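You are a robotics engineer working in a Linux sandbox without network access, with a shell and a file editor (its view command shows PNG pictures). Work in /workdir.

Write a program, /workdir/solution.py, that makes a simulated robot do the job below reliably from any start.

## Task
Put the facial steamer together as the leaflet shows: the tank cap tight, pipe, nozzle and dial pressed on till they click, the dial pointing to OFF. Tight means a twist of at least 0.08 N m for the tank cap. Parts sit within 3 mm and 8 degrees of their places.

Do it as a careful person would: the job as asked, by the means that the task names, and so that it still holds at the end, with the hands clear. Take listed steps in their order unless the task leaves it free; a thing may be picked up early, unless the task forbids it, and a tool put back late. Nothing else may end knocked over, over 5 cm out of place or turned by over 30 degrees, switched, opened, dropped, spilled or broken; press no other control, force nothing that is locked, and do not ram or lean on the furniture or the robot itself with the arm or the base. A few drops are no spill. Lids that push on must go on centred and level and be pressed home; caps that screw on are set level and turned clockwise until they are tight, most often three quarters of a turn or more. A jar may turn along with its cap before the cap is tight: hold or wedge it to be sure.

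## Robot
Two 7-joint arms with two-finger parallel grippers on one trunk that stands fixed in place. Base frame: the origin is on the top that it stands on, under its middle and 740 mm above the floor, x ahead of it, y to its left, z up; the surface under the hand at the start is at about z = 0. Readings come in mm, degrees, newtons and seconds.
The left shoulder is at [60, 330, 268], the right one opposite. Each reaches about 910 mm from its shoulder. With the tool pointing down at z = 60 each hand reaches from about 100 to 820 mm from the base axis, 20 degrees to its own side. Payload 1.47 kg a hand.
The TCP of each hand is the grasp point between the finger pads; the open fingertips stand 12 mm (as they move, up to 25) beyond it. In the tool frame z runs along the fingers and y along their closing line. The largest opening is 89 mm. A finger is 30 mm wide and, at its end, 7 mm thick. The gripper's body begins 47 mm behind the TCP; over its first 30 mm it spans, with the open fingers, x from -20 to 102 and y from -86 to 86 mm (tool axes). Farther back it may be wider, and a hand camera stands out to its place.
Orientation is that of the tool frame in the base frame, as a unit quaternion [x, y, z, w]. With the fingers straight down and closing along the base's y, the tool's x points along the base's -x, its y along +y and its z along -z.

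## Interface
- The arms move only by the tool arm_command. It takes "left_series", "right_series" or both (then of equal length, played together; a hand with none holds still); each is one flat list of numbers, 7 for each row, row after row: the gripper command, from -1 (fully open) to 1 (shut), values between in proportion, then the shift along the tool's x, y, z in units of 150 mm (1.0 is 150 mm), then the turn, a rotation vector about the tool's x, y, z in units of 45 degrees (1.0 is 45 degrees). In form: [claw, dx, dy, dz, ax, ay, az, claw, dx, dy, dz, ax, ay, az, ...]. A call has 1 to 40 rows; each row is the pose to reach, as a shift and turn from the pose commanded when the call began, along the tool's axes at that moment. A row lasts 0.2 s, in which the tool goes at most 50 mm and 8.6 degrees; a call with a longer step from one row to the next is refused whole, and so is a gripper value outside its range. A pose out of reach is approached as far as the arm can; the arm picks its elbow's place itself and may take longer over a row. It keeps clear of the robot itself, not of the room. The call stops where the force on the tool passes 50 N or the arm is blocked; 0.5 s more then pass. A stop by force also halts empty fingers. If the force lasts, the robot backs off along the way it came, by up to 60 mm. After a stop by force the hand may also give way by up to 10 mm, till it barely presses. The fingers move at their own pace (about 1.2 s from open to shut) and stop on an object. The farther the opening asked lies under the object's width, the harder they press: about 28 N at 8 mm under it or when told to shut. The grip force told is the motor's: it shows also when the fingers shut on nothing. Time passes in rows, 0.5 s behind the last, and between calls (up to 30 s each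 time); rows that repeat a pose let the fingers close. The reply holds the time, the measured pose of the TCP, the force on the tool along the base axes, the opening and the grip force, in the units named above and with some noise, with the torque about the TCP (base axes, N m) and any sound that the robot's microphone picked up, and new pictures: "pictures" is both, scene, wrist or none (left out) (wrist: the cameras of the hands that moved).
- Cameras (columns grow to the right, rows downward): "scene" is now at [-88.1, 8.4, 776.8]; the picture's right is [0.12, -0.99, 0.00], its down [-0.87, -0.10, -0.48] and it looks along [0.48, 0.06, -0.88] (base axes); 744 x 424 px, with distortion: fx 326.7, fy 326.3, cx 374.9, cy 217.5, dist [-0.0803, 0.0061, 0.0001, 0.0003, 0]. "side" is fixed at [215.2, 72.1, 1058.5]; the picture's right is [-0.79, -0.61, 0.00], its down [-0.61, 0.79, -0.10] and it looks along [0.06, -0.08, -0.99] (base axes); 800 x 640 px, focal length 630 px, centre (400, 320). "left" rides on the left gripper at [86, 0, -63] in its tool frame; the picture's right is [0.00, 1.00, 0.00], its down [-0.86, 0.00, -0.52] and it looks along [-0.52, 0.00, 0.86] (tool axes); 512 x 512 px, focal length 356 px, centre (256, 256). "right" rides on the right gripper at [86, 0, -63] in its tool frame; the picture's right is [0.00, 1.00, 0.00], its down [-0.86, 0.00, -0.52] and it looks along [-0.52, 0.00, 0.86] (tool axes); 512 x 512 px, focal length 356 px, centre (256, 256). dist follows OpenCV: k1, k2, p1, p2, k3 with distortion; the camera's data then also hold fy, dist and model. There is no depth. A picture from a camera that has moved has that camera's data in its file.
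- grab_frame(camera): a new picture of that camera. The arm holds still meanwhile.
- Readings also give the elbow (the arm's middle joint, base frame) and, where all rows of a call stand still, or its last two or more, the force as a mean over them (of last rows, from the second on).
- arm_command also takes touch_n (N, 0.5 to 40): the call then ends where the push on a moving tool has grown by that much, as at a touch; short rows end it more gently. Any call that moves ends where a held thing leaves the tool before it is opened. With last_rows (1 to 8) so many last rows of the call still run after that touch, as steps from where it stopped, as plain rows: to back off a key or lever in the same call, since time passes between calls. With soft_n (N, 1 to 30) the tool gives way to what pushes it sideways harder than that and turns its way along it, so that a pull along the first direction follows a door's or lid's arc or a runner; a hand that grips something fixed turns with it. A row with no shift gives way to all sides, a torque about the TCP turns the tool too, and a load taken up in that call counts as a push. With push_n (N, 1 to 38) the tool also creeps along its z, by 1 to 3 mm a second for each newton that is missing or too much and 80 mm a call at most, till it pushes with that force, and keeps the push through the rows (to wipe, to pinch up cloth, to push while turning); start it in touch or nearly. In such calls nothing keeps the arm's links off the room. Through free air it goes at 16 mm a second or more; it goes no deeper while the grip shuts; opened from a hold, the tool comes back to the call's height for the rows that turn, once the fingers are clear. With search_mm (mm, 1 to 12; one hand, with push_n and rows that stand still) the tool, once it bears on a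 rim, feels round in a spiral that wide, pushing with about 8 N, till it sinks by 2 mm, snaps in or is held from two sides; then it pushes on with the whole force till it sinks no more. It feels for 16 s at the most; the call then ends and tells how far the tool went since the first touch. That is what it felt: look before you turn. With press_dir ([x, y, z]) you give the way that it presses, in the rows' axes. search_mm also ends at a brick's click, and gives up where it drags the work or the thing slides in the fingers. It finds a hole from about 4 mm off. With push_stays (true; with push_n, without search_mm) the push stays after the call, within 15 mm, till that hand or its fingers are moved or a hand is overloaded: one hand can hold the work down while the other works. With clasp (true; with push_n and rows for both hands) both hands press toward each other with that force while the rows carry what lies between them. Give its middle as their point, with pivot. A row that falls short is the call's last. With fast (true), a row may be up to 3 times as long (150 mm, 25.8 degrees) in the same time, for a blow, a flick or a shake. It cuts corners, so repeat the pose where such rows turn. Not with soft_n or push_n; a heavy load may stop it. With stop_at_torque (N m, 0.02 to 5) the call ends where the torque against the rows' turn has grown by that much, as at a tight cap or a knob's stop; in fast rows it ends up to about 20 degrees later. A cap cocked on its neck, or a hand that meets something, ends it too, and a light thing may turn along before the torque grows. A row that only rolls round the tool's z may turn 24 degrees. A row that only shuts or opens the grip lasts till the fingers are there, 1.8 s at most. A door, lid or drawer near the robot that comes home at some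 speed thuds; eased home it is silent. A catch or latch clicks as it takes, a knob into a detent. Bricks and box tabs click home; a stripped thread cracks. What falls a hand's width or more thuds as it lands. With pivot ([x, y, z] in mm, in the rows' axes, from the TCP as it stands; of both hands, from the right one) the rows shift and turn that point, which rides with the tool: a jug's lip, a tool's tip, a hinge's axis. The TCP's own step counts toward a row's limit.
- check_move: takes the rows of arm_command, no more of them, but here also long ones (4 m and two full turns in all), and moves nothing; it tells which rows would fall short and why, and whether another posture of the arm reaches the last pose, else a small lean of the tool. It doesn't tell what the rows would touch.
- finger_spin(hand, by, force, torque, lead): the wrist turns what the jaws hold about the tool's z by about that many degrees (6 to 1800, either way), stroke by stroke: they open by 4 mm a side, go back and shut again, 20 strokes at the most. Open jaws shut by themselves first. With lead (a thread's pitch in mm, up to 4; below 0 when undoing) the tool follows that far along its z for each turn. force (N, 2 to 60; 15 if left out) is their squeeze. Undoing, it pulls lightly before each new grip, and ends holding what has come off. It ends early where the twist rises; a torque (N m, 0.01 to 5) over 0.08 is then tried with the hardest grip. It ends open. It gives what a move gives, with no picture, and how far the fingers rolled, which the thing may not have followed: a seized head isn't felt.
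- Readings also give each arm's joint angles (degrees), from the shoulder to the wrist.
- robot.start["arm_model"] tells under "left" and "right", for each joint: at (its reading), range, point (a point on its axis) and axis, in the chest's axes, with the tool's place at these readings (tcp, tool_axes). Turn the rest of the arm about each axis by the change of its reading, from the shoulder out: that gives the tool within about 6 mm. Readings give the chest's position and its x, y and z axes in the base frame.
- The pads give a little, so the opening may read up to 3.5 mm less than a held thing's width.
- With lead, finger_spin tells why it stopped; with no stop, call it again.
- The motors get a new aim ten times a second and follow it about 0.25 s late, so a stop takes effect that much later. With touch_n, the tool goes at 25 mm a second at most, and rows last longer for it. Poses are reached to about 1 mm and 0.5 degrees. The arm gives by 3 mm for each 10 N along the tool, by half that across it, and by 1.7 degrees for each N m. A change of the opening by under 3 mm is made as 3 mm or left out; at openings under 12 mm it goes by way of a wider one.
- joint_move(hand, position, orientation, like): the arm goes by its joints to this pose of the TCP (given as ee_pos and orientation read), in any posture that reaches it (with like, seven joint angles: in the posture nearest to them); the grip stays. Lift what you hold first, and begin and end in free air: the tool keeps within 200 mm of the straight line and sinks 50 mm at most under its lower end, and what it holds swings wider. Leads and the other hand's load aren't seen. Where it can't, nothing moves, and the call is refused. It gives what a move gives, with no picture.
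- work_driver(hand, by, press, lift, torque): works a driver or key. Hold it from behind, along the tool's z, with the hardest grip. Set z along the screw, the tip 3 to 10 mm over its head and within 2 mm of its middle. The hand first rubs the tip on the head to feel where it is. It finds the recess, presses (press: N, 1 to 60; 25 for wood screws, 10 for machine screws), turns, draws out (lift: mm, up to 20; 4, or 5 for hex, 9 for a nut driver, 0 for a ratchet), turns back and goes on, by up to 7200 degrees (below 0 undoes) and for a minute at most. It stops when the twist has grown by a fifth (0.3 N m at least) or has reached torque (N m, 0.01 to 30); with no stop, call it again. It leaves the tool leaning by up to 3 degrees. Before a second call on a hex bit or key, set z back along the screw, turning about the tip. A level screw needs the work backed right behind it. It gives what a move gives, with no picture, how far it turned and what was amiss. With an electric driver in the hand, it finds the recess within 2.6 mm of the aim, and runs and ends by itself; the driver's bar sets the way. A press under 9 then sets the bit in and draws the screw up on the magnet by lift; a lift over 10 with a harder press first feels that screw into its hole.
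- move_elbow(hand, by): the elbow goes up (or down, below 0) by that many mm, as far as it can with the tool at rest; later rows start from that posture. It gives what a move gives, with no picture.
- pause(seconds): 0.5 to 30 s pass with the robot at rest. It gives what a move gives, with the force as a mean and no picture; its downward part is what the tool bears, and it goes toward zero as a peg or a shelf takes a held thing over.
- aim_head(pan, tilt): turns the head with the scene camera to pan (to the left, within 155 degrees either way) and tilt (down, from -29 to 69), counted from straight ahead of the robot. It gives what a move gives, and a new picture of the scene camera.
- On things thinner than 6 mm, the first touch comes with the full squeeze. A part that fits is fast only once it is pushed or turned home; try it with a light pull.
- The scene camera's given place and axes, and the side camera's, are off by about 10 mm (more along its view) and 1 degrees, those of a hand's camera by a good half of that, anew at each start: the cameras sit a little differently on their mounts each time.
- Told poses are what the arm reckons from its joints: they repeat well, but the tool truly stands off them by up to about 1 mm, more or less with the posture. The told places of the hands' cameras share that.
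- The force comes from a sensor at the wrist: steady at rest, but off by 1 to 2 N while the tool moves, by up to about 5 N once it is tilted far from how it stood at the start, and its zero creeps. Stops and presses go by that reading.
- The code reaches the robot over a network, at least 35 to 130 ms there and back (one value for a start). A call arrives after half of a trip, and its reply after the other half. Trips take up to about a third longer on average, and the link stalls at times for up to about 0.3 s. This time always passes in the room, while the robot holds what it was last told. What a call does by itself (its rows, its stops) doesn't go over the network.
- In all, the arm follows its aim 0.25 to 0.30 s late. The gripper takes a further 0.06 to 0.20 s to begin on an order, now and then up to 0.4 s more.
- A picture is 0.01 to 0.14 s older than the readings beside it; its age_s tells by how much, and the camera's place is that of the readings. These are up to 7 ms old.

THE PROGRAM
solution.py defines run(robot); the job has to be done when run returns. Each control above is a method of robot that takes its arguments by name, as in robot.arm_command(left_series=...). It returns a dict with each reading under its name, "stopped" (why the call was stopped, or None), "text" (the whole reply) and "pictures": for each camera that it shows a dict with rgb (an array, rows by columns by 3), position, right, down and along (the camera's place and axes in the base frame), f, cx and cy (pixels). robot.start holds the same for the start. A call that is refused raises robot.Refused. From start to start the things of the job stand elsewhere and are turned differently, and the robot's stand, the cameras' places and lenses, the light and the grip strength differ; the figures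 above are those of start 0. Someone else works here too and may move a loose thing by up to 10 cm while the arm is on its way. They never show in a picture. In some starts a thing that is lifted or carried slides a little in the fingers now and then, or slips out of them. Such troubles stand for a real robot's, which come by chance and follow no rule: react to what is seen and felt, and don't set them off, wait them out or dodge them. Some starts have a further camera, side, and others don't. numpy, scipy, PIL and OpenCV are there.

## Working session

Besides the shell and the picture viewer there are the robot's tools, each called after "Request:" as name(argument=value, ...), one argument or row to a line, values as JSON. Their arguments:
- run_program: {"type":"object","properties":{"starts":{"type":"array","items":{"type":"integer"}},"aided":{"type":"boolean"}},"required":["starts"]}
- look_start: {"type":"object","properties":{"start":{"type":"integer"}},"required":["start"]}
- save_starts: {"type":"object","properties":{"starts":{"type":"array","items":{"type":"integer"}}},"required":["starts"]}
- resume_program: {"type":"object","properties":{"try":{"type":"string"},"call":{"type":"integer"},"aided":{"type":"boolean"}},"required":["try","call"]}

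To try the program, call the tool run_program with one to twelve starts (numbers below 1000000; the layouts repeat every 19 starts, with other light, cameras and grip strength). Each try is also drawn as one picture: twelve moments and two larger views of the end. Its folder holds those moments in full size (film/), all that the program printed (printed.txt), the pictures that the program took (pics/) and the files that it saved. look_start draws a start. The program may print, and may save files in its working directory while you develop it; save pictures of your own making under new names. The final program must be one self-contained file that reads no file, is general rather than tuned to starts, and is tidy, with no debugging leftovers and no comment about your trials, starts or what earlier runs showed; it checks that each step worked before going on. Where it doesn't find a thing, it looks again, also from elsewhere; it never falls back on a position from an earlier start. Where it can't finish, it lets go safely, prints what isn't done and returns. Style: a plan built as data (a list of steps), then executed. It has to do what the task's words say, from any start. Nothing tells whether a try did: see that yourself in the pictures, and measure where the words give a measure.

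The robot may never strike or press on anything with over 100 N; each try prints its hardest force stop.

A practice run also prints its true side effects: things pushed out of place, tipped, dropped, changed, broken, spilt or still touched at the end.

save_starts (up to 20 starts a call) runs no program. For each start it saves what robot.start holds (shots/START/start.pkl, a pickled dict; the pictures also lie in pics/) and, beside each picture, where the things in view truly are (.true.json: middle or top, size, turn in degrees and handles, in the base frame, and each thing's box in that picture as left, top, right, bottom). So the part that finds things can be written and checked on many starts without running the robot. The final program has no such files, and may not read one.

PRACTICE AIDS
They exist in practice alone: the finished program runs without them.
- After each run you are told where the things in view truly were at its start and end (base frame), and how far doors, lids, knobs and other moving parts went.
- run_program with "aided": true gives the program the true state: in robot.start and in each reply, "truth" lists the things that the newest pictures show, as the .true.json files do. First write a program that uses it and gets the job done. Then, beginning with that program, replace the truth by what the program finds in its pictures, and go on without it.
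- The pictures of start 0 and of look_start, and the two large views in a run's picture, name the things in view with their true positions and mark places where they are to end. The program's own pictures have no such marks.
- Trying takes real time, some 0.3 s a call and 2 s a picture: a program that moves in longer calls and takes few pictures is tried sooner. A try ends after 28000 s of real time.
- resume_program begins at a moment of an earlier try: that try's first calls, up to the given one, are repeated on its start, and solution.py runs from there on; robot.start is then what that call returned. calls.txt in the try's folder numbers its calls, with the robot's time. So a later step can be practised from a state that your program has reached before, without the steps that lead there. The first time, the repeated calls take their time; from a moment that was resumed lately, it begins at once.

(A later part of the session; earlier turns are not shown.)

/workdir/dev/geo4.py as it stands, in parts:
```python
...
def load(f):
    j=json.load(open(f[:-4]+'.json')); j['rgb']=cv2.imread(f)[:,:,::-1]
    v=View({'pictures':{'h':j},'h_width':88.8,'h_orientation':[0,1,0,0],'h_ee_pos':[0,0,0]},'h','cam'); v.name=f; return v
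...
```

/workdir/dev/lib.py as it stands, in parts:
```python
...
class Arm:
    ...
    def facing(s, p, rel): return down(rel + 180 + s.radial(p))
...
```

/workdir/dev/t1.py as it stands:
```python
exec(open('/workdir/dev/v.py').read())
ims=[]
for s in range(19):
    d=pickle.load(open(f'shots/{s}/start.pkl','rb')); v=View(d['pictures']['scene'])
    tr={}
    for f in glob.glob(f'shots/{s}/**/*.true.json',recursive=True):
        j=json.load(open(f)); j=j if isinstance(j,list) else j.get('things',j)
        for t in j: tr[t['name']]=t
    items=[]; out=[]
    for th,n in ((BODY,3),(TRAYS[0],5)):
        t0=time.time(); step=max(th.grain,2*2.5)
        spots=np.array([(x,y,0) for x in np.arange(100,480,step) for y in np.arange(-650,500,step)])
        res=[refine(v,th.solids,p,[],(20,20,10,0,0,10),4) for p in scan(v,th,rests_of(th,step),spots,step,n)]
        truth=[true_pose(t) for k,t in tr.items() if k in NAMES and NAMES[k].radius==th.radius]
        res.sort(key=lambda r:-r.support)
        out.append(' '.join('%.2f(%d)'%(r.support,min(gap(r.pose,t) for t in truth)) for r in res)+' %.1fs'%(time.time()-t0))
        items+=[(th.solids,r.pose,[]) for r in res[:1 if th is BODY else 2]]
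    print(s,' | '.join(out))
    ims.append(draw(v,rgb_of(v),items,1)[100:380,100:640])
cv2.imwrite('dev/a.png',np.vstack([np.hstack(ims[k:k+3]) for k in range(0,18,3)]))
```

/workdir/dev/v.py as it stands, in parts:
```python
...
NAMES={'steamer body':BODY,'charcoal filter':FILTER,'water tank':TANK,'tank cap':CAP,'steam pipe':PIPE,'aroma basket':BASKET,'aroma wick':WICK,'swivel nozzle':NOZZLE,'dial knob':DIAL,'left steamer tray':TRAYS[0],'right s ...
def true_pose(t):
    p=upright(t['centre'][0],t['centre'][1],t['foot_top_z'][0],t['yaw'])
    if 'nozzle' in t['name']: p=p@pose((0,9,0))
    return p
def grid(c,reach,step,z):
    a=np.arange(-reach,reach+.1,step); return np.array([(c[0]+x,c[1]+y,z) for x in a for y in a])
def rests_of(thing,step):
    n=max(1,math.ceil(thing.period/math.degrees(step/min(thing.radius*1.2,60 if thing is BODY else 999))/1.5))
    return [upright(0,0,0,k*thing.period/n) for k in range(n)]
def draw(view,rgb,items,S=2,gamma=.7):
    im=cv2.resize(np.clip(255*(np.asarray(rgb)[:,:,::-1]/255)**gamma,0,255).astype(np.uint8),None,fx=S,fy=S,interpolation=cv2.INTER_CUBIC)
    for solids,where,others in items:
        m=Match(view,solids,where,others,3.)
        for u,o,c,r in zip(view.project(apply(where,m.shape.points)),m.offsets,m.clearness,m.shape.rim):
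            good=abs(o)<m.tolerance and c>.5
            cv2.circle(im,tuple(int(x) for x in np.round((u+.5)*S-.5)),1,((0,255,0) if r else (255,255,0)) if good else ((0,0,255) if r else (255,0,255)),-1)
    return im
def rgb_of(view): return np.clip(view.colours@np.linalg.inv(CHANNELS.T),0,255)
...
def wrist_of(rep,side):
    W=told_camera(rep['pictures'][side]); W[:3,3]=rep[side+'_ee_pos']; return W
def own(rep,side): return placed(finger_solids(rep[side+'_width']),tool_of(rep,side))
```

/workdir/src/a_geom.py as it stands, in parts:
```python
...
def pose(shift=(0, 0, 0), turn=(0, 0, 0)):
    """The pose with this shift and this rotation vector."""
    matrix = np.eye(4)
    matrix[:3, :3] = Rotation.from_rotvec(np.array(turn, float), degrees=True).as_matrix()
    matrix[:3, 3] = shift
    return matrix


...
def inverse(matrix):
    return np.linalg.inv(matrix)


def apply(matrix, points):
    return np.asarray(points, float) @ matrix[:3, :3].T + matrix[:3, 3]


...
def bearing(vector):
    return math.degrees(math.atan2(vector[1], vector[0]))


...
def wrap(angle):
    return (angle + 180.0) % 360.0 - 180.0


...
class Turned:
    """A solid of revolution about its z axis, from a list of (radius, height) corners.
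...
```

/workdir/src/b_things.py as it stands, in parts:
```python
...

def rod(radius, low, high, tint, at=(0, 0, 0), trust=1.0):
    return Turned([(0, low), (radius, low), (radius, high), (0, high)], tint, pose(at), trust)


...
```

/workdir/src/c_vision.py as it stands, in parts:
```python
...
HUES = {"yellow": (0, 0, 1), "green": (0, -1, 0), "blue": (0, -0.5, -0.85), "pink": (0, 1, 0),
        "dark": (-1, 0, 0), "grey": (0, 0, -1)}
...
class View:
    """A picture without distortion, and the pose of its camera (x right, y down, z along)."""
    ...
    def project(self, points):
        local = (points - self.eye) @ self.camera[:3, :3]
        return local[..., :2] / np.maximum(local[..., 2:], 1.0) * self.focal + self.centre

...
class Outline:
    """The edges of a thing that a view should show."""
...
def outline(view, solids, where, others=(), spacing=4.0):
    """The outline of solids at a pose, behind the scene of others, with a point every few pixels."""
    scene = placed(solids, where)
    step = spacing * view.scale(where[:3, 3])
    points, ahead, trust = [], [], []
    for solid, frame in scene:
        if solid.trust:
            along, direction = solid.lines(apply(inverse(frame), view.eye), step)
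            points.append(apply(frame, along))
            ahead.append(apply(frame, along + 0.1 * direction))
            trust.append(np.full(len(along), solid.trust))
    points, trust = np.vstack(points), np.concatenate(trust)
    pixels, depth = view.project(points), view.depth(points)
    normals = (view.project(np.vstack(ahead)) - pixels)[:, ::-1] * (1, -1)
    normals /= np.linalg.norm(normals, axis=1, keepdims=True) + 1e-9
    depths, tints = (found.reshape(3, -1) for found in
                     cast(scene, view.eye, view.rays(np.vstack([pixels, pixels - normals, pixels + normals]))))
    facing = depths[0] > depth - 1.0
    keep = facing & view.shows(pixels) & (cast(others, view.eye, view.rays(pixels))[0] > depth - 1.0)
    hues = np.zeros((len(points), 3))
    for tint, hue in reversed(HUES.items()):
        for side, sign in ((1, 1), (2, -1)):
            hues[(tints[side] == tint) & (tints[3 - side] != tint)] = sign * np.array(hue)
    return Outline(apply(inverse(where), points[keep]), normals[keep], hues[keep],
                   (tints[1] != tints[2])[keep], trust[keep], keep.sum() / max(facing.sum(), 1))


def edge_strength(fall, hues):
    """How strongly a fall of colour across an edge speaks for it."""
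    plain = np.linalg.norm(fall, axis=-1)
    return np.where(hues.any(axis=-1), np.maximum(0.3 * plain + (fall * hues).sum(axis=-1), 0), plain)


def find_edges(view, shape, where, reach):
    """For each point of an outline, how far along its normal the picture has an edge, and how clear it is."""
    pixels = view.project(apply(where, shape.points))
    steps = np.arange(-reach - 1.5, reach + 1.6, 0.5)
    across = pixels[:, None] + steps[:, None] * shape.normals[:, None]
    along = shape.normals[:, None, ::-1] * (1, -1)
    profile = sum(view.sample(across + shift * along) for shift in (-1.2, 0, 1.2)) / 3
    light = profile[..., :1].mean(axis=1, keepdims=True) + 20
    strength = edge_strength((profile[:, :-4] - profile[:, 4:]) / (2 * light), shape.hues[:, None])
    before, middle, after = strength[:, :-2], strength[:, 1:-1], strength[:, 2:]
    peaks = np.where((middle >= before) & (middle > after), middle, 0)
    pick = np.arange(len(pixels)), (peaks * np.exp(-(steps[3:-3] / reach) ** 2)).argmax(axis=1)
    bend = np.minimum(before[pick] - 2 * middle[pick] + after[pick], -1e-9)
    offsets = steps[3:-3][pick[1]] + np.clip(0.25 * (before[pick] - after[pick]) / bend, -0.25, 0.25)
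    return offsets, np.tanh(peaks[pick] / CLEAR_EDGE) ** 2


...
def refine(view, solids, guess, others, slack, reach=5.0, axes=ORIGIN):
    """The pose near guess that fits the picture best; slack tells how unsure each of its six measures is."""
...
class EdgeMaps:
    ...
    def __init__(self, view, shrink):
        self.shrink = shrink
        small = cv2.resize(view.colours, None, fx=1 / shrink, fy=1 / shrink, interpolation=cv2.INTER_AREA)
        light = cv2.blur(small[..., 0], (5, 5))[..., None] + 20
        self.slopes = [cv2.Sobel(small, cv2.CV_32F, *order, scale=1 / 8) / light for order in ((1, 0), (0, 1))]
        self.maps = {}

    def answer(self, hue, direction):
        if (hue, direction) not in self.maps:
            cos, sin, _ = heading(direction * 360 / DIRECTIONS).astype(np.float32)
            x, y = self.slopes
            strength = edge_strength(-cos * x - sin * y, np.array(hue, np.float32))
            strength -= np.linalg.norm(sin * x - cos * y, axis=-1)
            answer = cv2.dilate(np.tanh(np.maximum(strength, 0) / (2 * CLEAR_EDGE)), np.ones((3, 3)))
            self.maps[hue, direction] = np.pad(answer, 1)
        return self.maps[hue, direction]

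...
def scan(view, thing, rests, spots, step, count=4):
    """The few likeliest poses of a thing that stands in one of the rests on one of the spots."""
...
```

```bash
cd /workdir && cat > dev/t3.py <<'EOF'
exec(open('/workdir/dev/v.py').read())
cal=pickle.load(open('dev/cal1.pkl','rb')); ims=[]; ims2=[]
for run in ('006_start3','006_start10','006_start13','006_start16'):
    L=pickle.load(open(f'runs/{run}/log.pkl','rb'))
    for tag,side,rep in L:
        if (run,side) not in cal or tag.startswith('body'): continue
        v=View(rep['pictures'][side],wrist_of(rep,side)@cal[run,side]); T={t['name']:t for t in rep['truth']}; O=own(rep,side)
        if tag=='tray':
            g=true_pose(T[side+' steamer tray']); t0=time.time()
            r=max((refine(v,TRAYS[0].solids,p,O,(20,20,0,0,0,10),6) for p in scan(v,TRAYS[0],rests_of(TRAYS[0],8),grid(g[:2,3],100,8,0),8,2)),key=lambda r:r.support)
            out=['z%d tray %.2f/%.2f %s %.1f'%(v.eye[2],r.support,r.shown,(r.pose-g)[:2,3],wrap(2*(bearing(r.pose[:,0])-bearing(g[:,0])))/2)]; items=[(TRAYS[0].solids,r.pose,O)]
            for n,th in NAMES.items():
                if th not in PARTS: continue
                step=2.; sp=grid(g[:2,3],125,step,4); sp=sp[(np.abs(apply(inverse(r.pose),sp))[:,:2]<(120,90)).all(1)]
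                res=sorted((refine(v,th.solids,p,O,(5,5,0,0,0,20*(th.period>0)),3) for p in scan(v,th,rests_of(th,step),sp,step,3)),key=lambda r:-r.support)
                out.append(th.name+' '+','.join('%.2f'%r.support+('(%.1f)'%gap(r.pose,true_pose(T[n])) if n in T and gap(r.pose,true_pose(T[n]))<8 else '') for r in res))
                items+=[(th.solids,q.pose,O) for q in res[:1] if n in T and gap(q.pose,true_pose(T[n]))<8]
            print(run,side,' | '.join(out),'%.0fs'%(time.time()-t0)); ims.append(draw(v,rgb_of(v),items,2)[::-1,::-1][200:900,100:920])
        else:
            th=NAMES[tag]; 
            if tag not in T: continue
            g=true_pose(T[tag]); step=1.5
            res=sorted((refine(v,th.solids,p,O,(5,5,0,0,0,20*(th.period>0)),4) for p in scan(v,th,rests_of(th,step),grid(g[:2,3],15,step,4),step,2)),key=lambda r:-r.support)
            if not res: print('     ',tag,'none'); continue
            r=res[0]; f=refine(v,th.solids,r.pose,O,(5,5,5,0,0,5*(th.period>0)),3)
            print('     ',tag,'%.2f/%.2f'%(r.support,r.shown),(r.pose-g)[:2,3],'free z %.2f'%f.support,(f.pose-g)[:3,3],[round(q.support,2) for q in res[1:]])
            c=(v.project(apply(r.pose,(0,0,th.height/2)))*2).astype(int); im=np.pad(draw(v,rgb_of(v),[(th.solids,r.pose,O)],2),((300,300),(300,300),(0,0)))
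            ims2.append(im[c[1]+150:c[1]+450,c[0]+190:c[0]+410][::-1,::-1])
cv2.imwrite('dev/a.png',cv2.resize(np.vstack([np.hstack(ims[k:k+3]) for k in (0,3)]),None,fx=.75,fy=.75,interpolation=cv2.INTER_AREA))
ims2+=[ims2[0]*0]*(-len(ims2)%8)
cv2.imwrite('dev/b.png',np.vstack([np.hstack(ims2[k:k+8]) for k in range(0,len(ims2),8)]))
EOF
python dev/t3.py
```

```text
006_start3 left z332 tray 0.48/1.00 [6.7 0.5] -0.3 | filter 0.96(0.7),0.61,0.43 | tank 0.86(0.6),0.45(6.2),0.26 | cap 0.82(0.5),0.79,0.61 | pipe 0.31,0.26,0.22 | basket 0.37,0.33,0.27 | wick 0.57,0.42,0.39 | nozzle 0.26,0.25,0.24 | dial 0.91(0.0),0.54(7.9),0.26(7.3) 10s
      charcoal filter 0.80/1.00 [ 0.6 -1.3] free z 0.81 [ 0.   1.  -3.1] [0.51]
      water tank 0.83/1.00 [0.2 0.2] free z 0.87 [ 0.   0.4 -1.2] [0.38]
      tank cap 0.83/1.00 [ 0.1 -0.6] free z 0.88 [ 0.2  0.1 -1.1] [0.35]
      dial knob 0.91/1.00 [ 0.3 -1. ] free z 0.95 [ 0.4  0.1 -1.6] [0.33]
006_start3 right z336 tray 0.55/1.00 [6.2 1. ] -1.3 | filter 0.48,0.45,0.34 | tank 0.36,0.33,0.15 | cap 0.47,0.38,0.26 | pipe 0.83(1.7),0.24,0.22 | basket 0.79(1.7),0.43,0.32(5.9) | wick 0.97(1.2),0.49,0.41 | nozzle 0.84(0.8),0.61(0.7),0.50(0.8) | dial 0.50,0.41,0.37 11s
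      steam pipe 0.75/1.00 [-0.3  0.2] free z 0.87 [-1.3  0.3 -1.9] [0.38]
      swivel nozzle 0.77/1.00 [-0.2 -1.1] free z 0.78 [ 0.1 -1.   0.9] [0.57]
      aroma wick 0.87/1.00 [0.6 0.1] free z 0.98 [-1.8 -1.2 -3.6] [0.65]
      aroma basket 0.92/1.00 [ 0.6 -0.2] free z 0.93 [-0.3 -1.  -1.8] [0.35]
006_start10 right z327 tray 0.70/0.88 [ 1.5 -2.2] 0.8 | filter 0.42,0.40,0.36 | tank 0.26,0.23,0.16 | cap 0.64,0.49,0.47 | pipe 0.90(1.9),0.32,0.14 | basket 0.89(2.2),0.39,0.35(6.6) | wick 0.86(1.7),0.86(1.9),0.50 | nozzle 0.79(1.0),0.62(1.1),0.60(1.1) | dial 0.36,0.34,0.29 10s
      steam pipe 0.86/1.00 [-0.2 -0.1] free z 0.86 [-0.2 -0.1 -0.1] [0.35]
      swivel nozzle 0.82/1.00 [ 0.2 -0.6] free z 0.79 [ 0.2 -0.5 -0.4] [0.64]
      aroma wick 0.91/1.00 [ 0.8 -0.6] free z 0.91 [ 0.6 -0.4 -0.4] [0.91]
      aroma basket 0.96/1.00 [0.  0.1] free z 0.95 [ 0.3 -0.2  0.6] [0.28]
006_start13 right z330 tray 0.48/0.87 [4.2 0.8] -1.4 | filter 0.46,0.40,0.32 | tank 0.27,0.22,0.14 | cap 0.46,0.45,0.36 | pipe 0.85(1.6),0.16,0.16 | basket 0.83(2.5),0.32,0.31 | wick 0.85(1.8),0.82(2.0),0.52 | nozzle 0.82(0.4),0.45,0.39 | dial 0.38,0.31,0.26 10s
      steam pipe 0.66/1.00 [0.1 0. ] free z 0.70 [-0.2  0.5 -1.3] [0.28]
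      swivel nozzle 0.65/1.00 [0.2 0.4] free z 0.78 [-0.2  1.2 -3.1] [0.55]
      aroma wick 0.88/1.00 [-0.7  0.1] free z 0.97 [-2.1  1.  -3.7] [0.71]
      aroma basket 0.94/1.00 [ 0.1 -0.3] free z 0.93 [ 0.6 -0.9  1.1] [0.22]
006_start16 left z336 tray 0.69/1.00 [ 1.1 -0.8] 1.5 | filter 0.90(2.6),0.55,0.38 | tank 0.77(0.8),0.38(6.4),0.22 | cap 0.84(4.5),0.78,0.59 | pipe 0.28,0.23,0.20 | basket 0.45,0.29,0.28 | wick 0.53,0.45,0.42 | nozzle 0.32,0.29,0.27 | dial 0.91(3.7),0.50(6.9),0.24 11s
      charcoal filter 0.78/1.00 [ 0.5 -1.7] free z 0.85 [-0.4  1.4 -4.3] [0.76]
      water tank 0.78/1.00 [-0.1 -0.5] free z 0.85 [-0.3 -0.2 -1.7] [0.36]
      tank cap 0.83/1.00 [-0.2 -1.1] free z 0.92 [-0.  -0.2 -1.8] [0.27]
      dial knob 0.88/1.00 [-0.2 -1.1] free z 0.96 [-0.2 -0.  -1.7] [0.84]
006_start16 right z319 tray 0.72/1.00 [ 0.5 -1. ] 1.1 | filter 0.45,0.44,0.36 | tank 0.31,0.18,0.18 | cap 0.61,0.51,0.33 | pipe 0.80(1.9),0.28,0.25 | basket 0.81(2.2),0.37,0.37 | wick 0.97(2.0),0.52,0.38 | nozzle 0.85(0.7),0.66(0.6),0.56(0.7) | dial 0.40,0.39,0.35 9s
      steam pipe 0.73/1.00 [-0.4  0.4] free z 0.86 [-1.3  0.4 -1.9] [0.41]
      swivel nozzle 0.76/1.00 [-0.8 -0.8] free z 0.74 [-0.6 -0.8  0.7] [0.41]
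      aroma wick 0.90/1.00 [ 0.2 -0.2] free z 0.93 [-0.8 -0.8 -1.4] [0.71]
      aroma basket 0.92/1.00 [-0.3 -0.3] free z 0.94 [-0.7 -0.7 -0.9] [0.32]
```

View /workdir/dev/b.png

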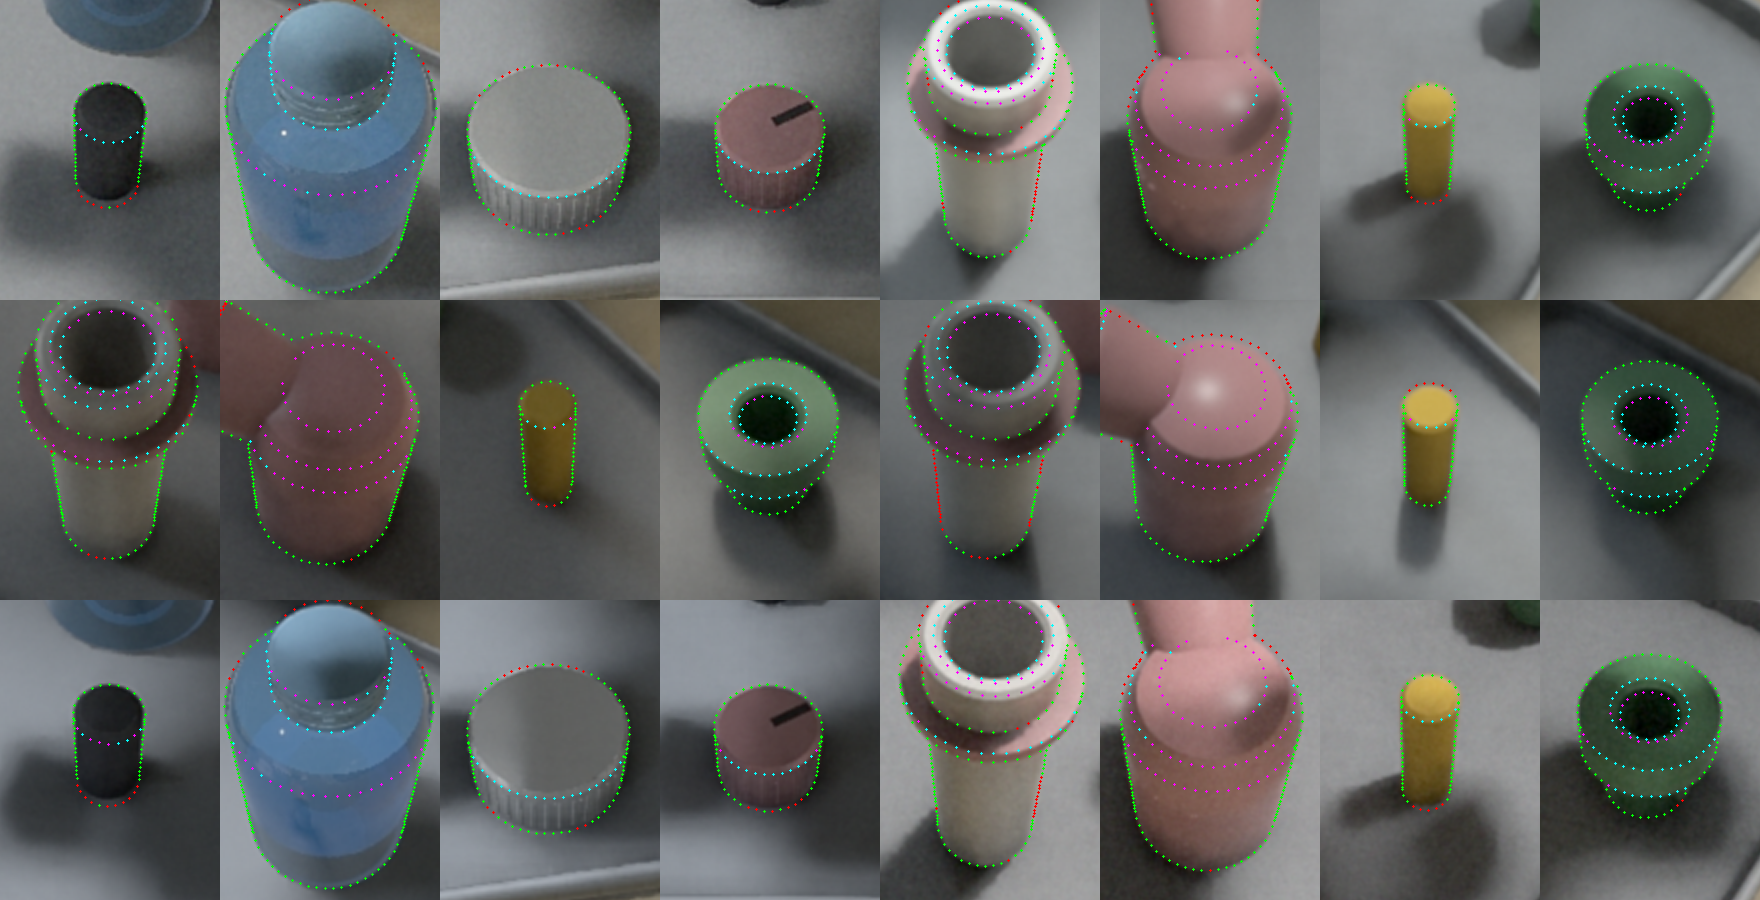

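View /workdir/dev/a.png

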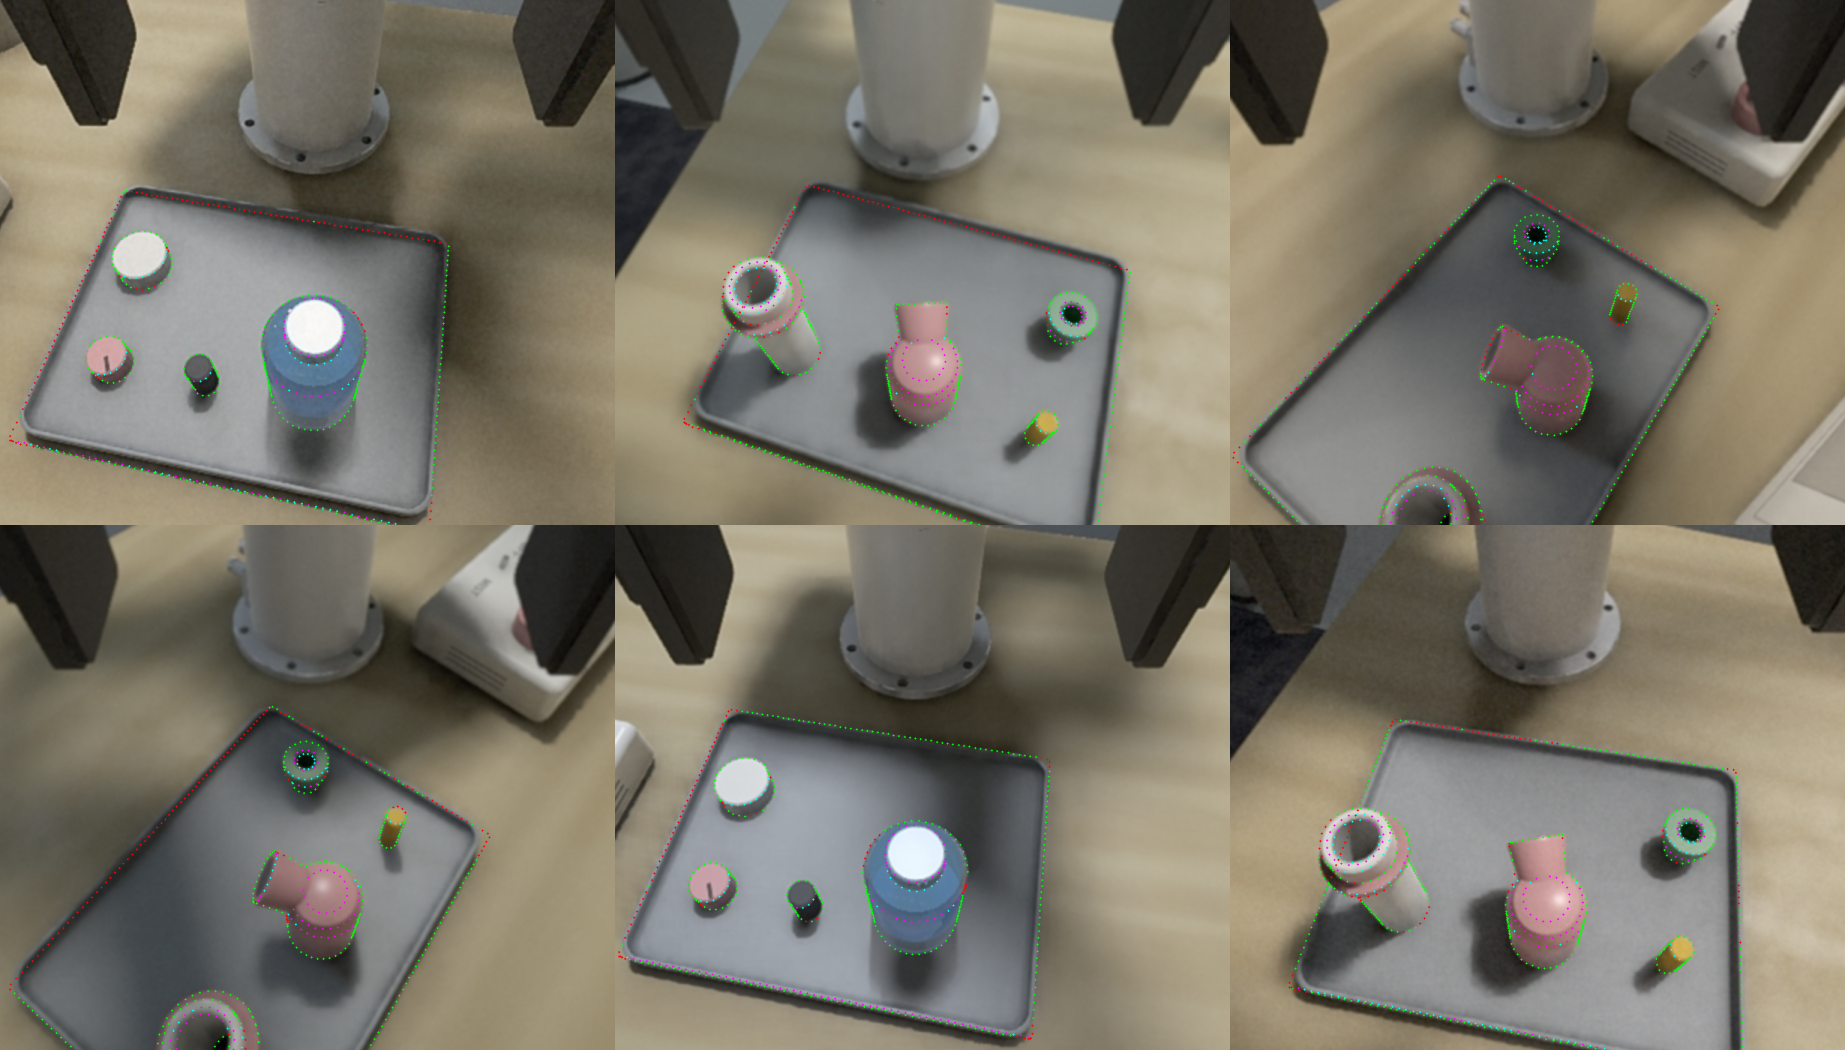

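```bash
cd /workdir && python - <<'EOF'
s=open('src/c_vision.py').read()
s=s.replace('''    hues = np.zeros((len(points), 3))
    for tint, hue in reversed(HUES.items()):
        for side, sign in ((1, 1), (2, -1)):
            hues[(tints[side] == tint) & (tints[3 - side] != tint)] = sign * np.array(hue)
    return Outline(apply(inverse(where), points[keep]), normals[keep], hues[keep],
                   (tints[1] != tints[2])[keep], trust[keep], keep.sum() / max(facing.sum(), 1))
''','''    rim, hues, flip = tints[1] != tints[2], np.zeros((len(points), 3)), np.zeros(len(points), bool)
    for tint, hue in reversed(HUES.items()):
        tinted = rim & (tints[1:] == tint).any(axis=0)
        hues[tinted], flip[tinted] = hue, tints[2, tinted] == tint
    normals[flip] *= -1
    return Outline(apply(inverse(where), points[keep]), normals[keep], hues[keep], rim[keep], trust[keep],
                   keep.sum() / max(facing.sum(), 1))
''')
s=s.replace('''np.maximum(0.3 * plain + (fall * hues).sum(axis=-1), 0), plain)''','''np.maximum(0.15 * plain + (fall * hues).sum(axis=-1), 0), plain)''')
s=s.replace('''    light = profile[..., :1].mean(axis=1, keepdims=True) + 20
    strength = edge_strength((profile[:, :-4] - profile[:, 4:]) / (2 * light), shape.hues[:, None])
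''','''    fall = (profile[:, :-4] - profile[:, 4:]) / (2 * profile[..., :1].mean(axis=1, keepdims=True) + 40)
    beyond = profile[:, -3:].mean(axis=1, keepdims=True)
    fall[..., 1:] -= fall[..., :1] * beyond[..., 1:] / (beyond[..., :1] + 5)  # a shadow changes no hue
    strength = edge_strength(fall, shape.hues[:, None])
''')
s=s.replace('''        light = cv2.blur(small[..., 0], (5, 5))[..., None] + 20
        self.slopes = [cv2.Sobel(small, cv2.CV_32F, *order, scale=1 / 8) / light for order in ((1, 0), (0, 1))]
''','''        light = np.maximum(small[..., :1], 0) + 20
        relative = np.dstack([np.log(light), small[..., 1:] / light])
        self.slopes = [cv2.Sobel(relative, cv2.CV_32F, *order, scale=1 / 8) for order in ((1, 0), (0, 1))]
''')
s=s.replace('''            strength -= np.linalg.norm(sin * x - cos * y, axis=-1)
''','''            strength -= np.abs(edge_strength(sin * x - cos * y, np.array(hue, np.float32)) +
                               edge_strength(cos * y - sin * x, np.array(hue, np.float32))) / 2
''')
open('src/c_vision.py','w').write(s)
s=open('src/b_things.py').read()
s=s.replace('''def rod(radius, low, high, tint, at=(0, 0, 0), trust=1.0):
    return Turned([(0, low), (radius, low), (radius, high), (0, high)], tint, pose(at), trust)
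''','''def rod(radius, low, high, tint, at=(0, 0, 0), trust=1.0):
    return Turned([(0, low), (radius, low), (radius, high), (0, high)], tint, pose(at), trust)
''')
open('src/b_things.py','w').write(s)
EOF
python dev/t2.py | grep -e '->' ; python dev/t3.py | grep tray; python dev/t1.py | cut -c1-90
```

```text
   -> [  4.9  -0.  -10.9] [-0.32, -0.12, 0.15] body err [0.7 0.5] 0.2 sup 0.81 3.9s
   -> [  3.1   1.3 -14.4] [0.25, -0.78, 1.04] body err [0.4 0.2] -0.4 sup 0.77 3.9s
   -> [-1.7  6.3 -2.8] [0.25, 0.02, -0.68] body err [-0.4  0.2] 1.4 sup 0.76 4.1s
   -> [ 5.6  5.3 -6. ] [-0.34, -1.4, 0.42] body err [ 0.4 -0.1] -1.2 sup 0.76 4.4s
   -> [ -1.7   1.5 -20.9] [0.13, -0.09, -1.29] body err [0.1 0.1] 1.1 sup 0.77 4.0s
   -> [ 3.1 -0.5  2.7] [-0.72, 0.51, -1.09] body err [-0.2 -0.6] 0.7 sup 0.75 4.3s
006_start3 left z332 tray 0.70/1.00 [-0.3  0.4] -0.3 | filter 0.96(0.8),0.42,0.32 | tank 0.81(0.6),0.44(6.2),0.34 | cap 0.82(0.4),0.79,0.53 | pipe 0.31,0.23,0.21 | basket 0.29,0.23,0.23 | wick 0.44,0.42,0.39 | nozzle 0.23,0.21,0.20 | dial 0.88(0.1),0.44,0.25(7.9) 14s
006_start3 right z336 tray 0.48/1.00 [-0.3  1.4] -1.3 | filter 0.48,0.45,0.34 | tank 0.33,0.19,0.15 | cap 0.47,0.40,0.38 | pipe 0.81(1.7),0.26(6.2),0.21 | basket 0.79(1.7),0.42,0.35 | wick 0.94(1.1),0.47(7.6),0.37 | nozzle 0.86(0.8),0.61(0.7),0.56(0.7) | dial 0.44,0.41,0.37 13s
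006_start10 right z327 tray 0.44/0.88 [ 1.5 -2.2] 0.9 | filter 0.43,0.38,0.35 | tank 0.21,0.21,0.14 | cap 0.66,0.51,0.47 | pipe 0.89(2.0),0.23,0.13 | basket 0.87(2.3),0.39(6.2),0.28 | wick 0.86(1.7),0.47,0.37 | nozzle 0.80(1.0),0.60(1.2),0.37 | dial 0.35,0.31,0.31 12s
006_start13 right z330 tray 0.44/0.88 [0.9 0.5] -1.2 | filter 0.37,0.37,0.31 | tank 0.18,0.11,0.07 | cap 0.59,0.53,0.46 | pipe 0.85(1.3),0.17,0.16(7.5) | basket 0.86(2.3),0.28,0.25(5.6) | wick 0.81(1.6),0.46,0.36(6.2) | nozzle 0.78(0.3),0.54(0.4),0.39 | dial 0.40,0.31,0.24 11s
006_start16 left z336 tray 0.69/1.00 [ 1.  -1.1] 1.4 | filter 0.90(2.5),0.38,0.37 | tank 0.72(0.8),0.46(6.3),0.25 | cap 0.84(4.3),0.78,0.59 | pipe 0.28,0.21,0.21 | basket 0.25,0.24,0.19 | wick 0.37,0.37,0.25 | nozzle 0.25,0.23,0.15 | dial 0.90(3.5),0.45,0.19 12s
006_start16 right z319 tray 0.48/1.00 [-0.   0.8] 1.0 | filter 0.45,0.41,0.24 | tank 0.30,0.22,0.13 | cap 0.59,0.47,0.37 | pipe 0.81(1.7),0.27,0.21 | basket 0.86(2.0),0.39,0.22(6.6) | wick 0.97(1.9),0.49,0.40 | nozzle 0.86(0.7),0.65(0.6),0.58(0.7) | dial 0.38,0.35,0.35 11s
0 0.79(13) 0.58(45) 0.57(72) 7.6s | 0.81(17) 0.75(11) 0.55(265) 0.38(53) 0.29(306) 2.7s
1 0.78(6) 0.57(49) 0.57(17) 7.6s | 0.76(6) 0.51(256) 0.49(54) 0.33(37) 0.30(41) 2.6s
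2 0.80(14) 0.65(32) 0.59(48) 8.4s | 0.79(18) 0.75(10) 0.49(264) 0.41(58) 0.30(362) 3.0s
3 0.81(9) 0.57(65) 0.55(45) 8.1s | 0.77(15) 0.73(8) 0.36(29) 0.29(312) 0.20(335) 2.9s
4 0.77(12) 0.56(83) 0.55(52) 7.9s | 0.74(17) 0.70(9) 0.44(36) 0.39(21) 0.34(279) 2.9s
5 0.85(19) 0.64(84) 0.62(64) 7.7s | 0.82(19) 0.67(18) 0.49(244) 0.49(244) 0.49(239) 2.7s
6 0.81(3) 0.59(37) 0.57(73) 8.1s | 0.79(3) 0.74(4) 0.50(242) 0.50(290) 0.36(49) 3.1s
7 0.80(7) 0.64(12) 0.63(88) 7.7s | 0.78(10) 0.71(9) 0.40(36) 0.21(301) 0.19(332) 3.1s
8 0.81(12) 0.57(92) 0.56(40) 8.2s | 0.80(14) 0.74(11) 0.50(269) 0.45(42) 0.34(351) 3.1s
9 0.82(3) 0.59(16) 0.58(35) 7.8s | 0.81(9) 0.43(274) 0.38(39) 0.37(39) 0.36(42) 2.7s
10 0.82(16) 0.61(32) 0.59(38) 8.0s | 0.81(17) 0.47(283) 0.47(283) 0.44(60) 0.32(38) 3.0s
11 0.83(6) 0.62(25) 0.58(54) 8.0s | 0.80(9) 0.45(277) 0.42(38) 0.35(345) 0.28(39) 2.7s
12 0.79(3) 0.57(26) 0.56(69) 7.4s | 0.70(4) 0.48(262) 0.36(39) 0.35(39) 0.32(320) 3.0s
13 0.83(12) 0.62(55) 0.60(30) 8.0s | 0.76(11) 0.49(296) 0.45(302) 0.45(302) 0.43(48) 3.0s
14 0.82(16) 0.61(18) 0.59(37) 7.9s | 0.81(18) 0.71(15) 0.48(266) 0.45(69) 0.42(51) 2.8s
15 0.84(7) 0.64(25) 0.59(92) 7.9s | 0.78(8) 0.70(5) 0.38(49) 0.31(344) 0.28(364) 2.8s
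16 0.76(15) 0.57(10) 0.55(65) 7.9s | 0.77(15) 0.76(17) 0.52(242) 0.48(12) 0.45(41) 3.0s
17 0.85(18) 0.69(36) 0.63(74) 7.8s | 0.73(17) 0.73(17) 0.50(284) 0.47(281) 0.36(403) 2.8s
18 0.82(14) 0.57(79) 0.55(18) 8.1s | 0.80(14) 0.65(357) 0.58(355) 0.48(291) 0.36(38) 2.9s
```

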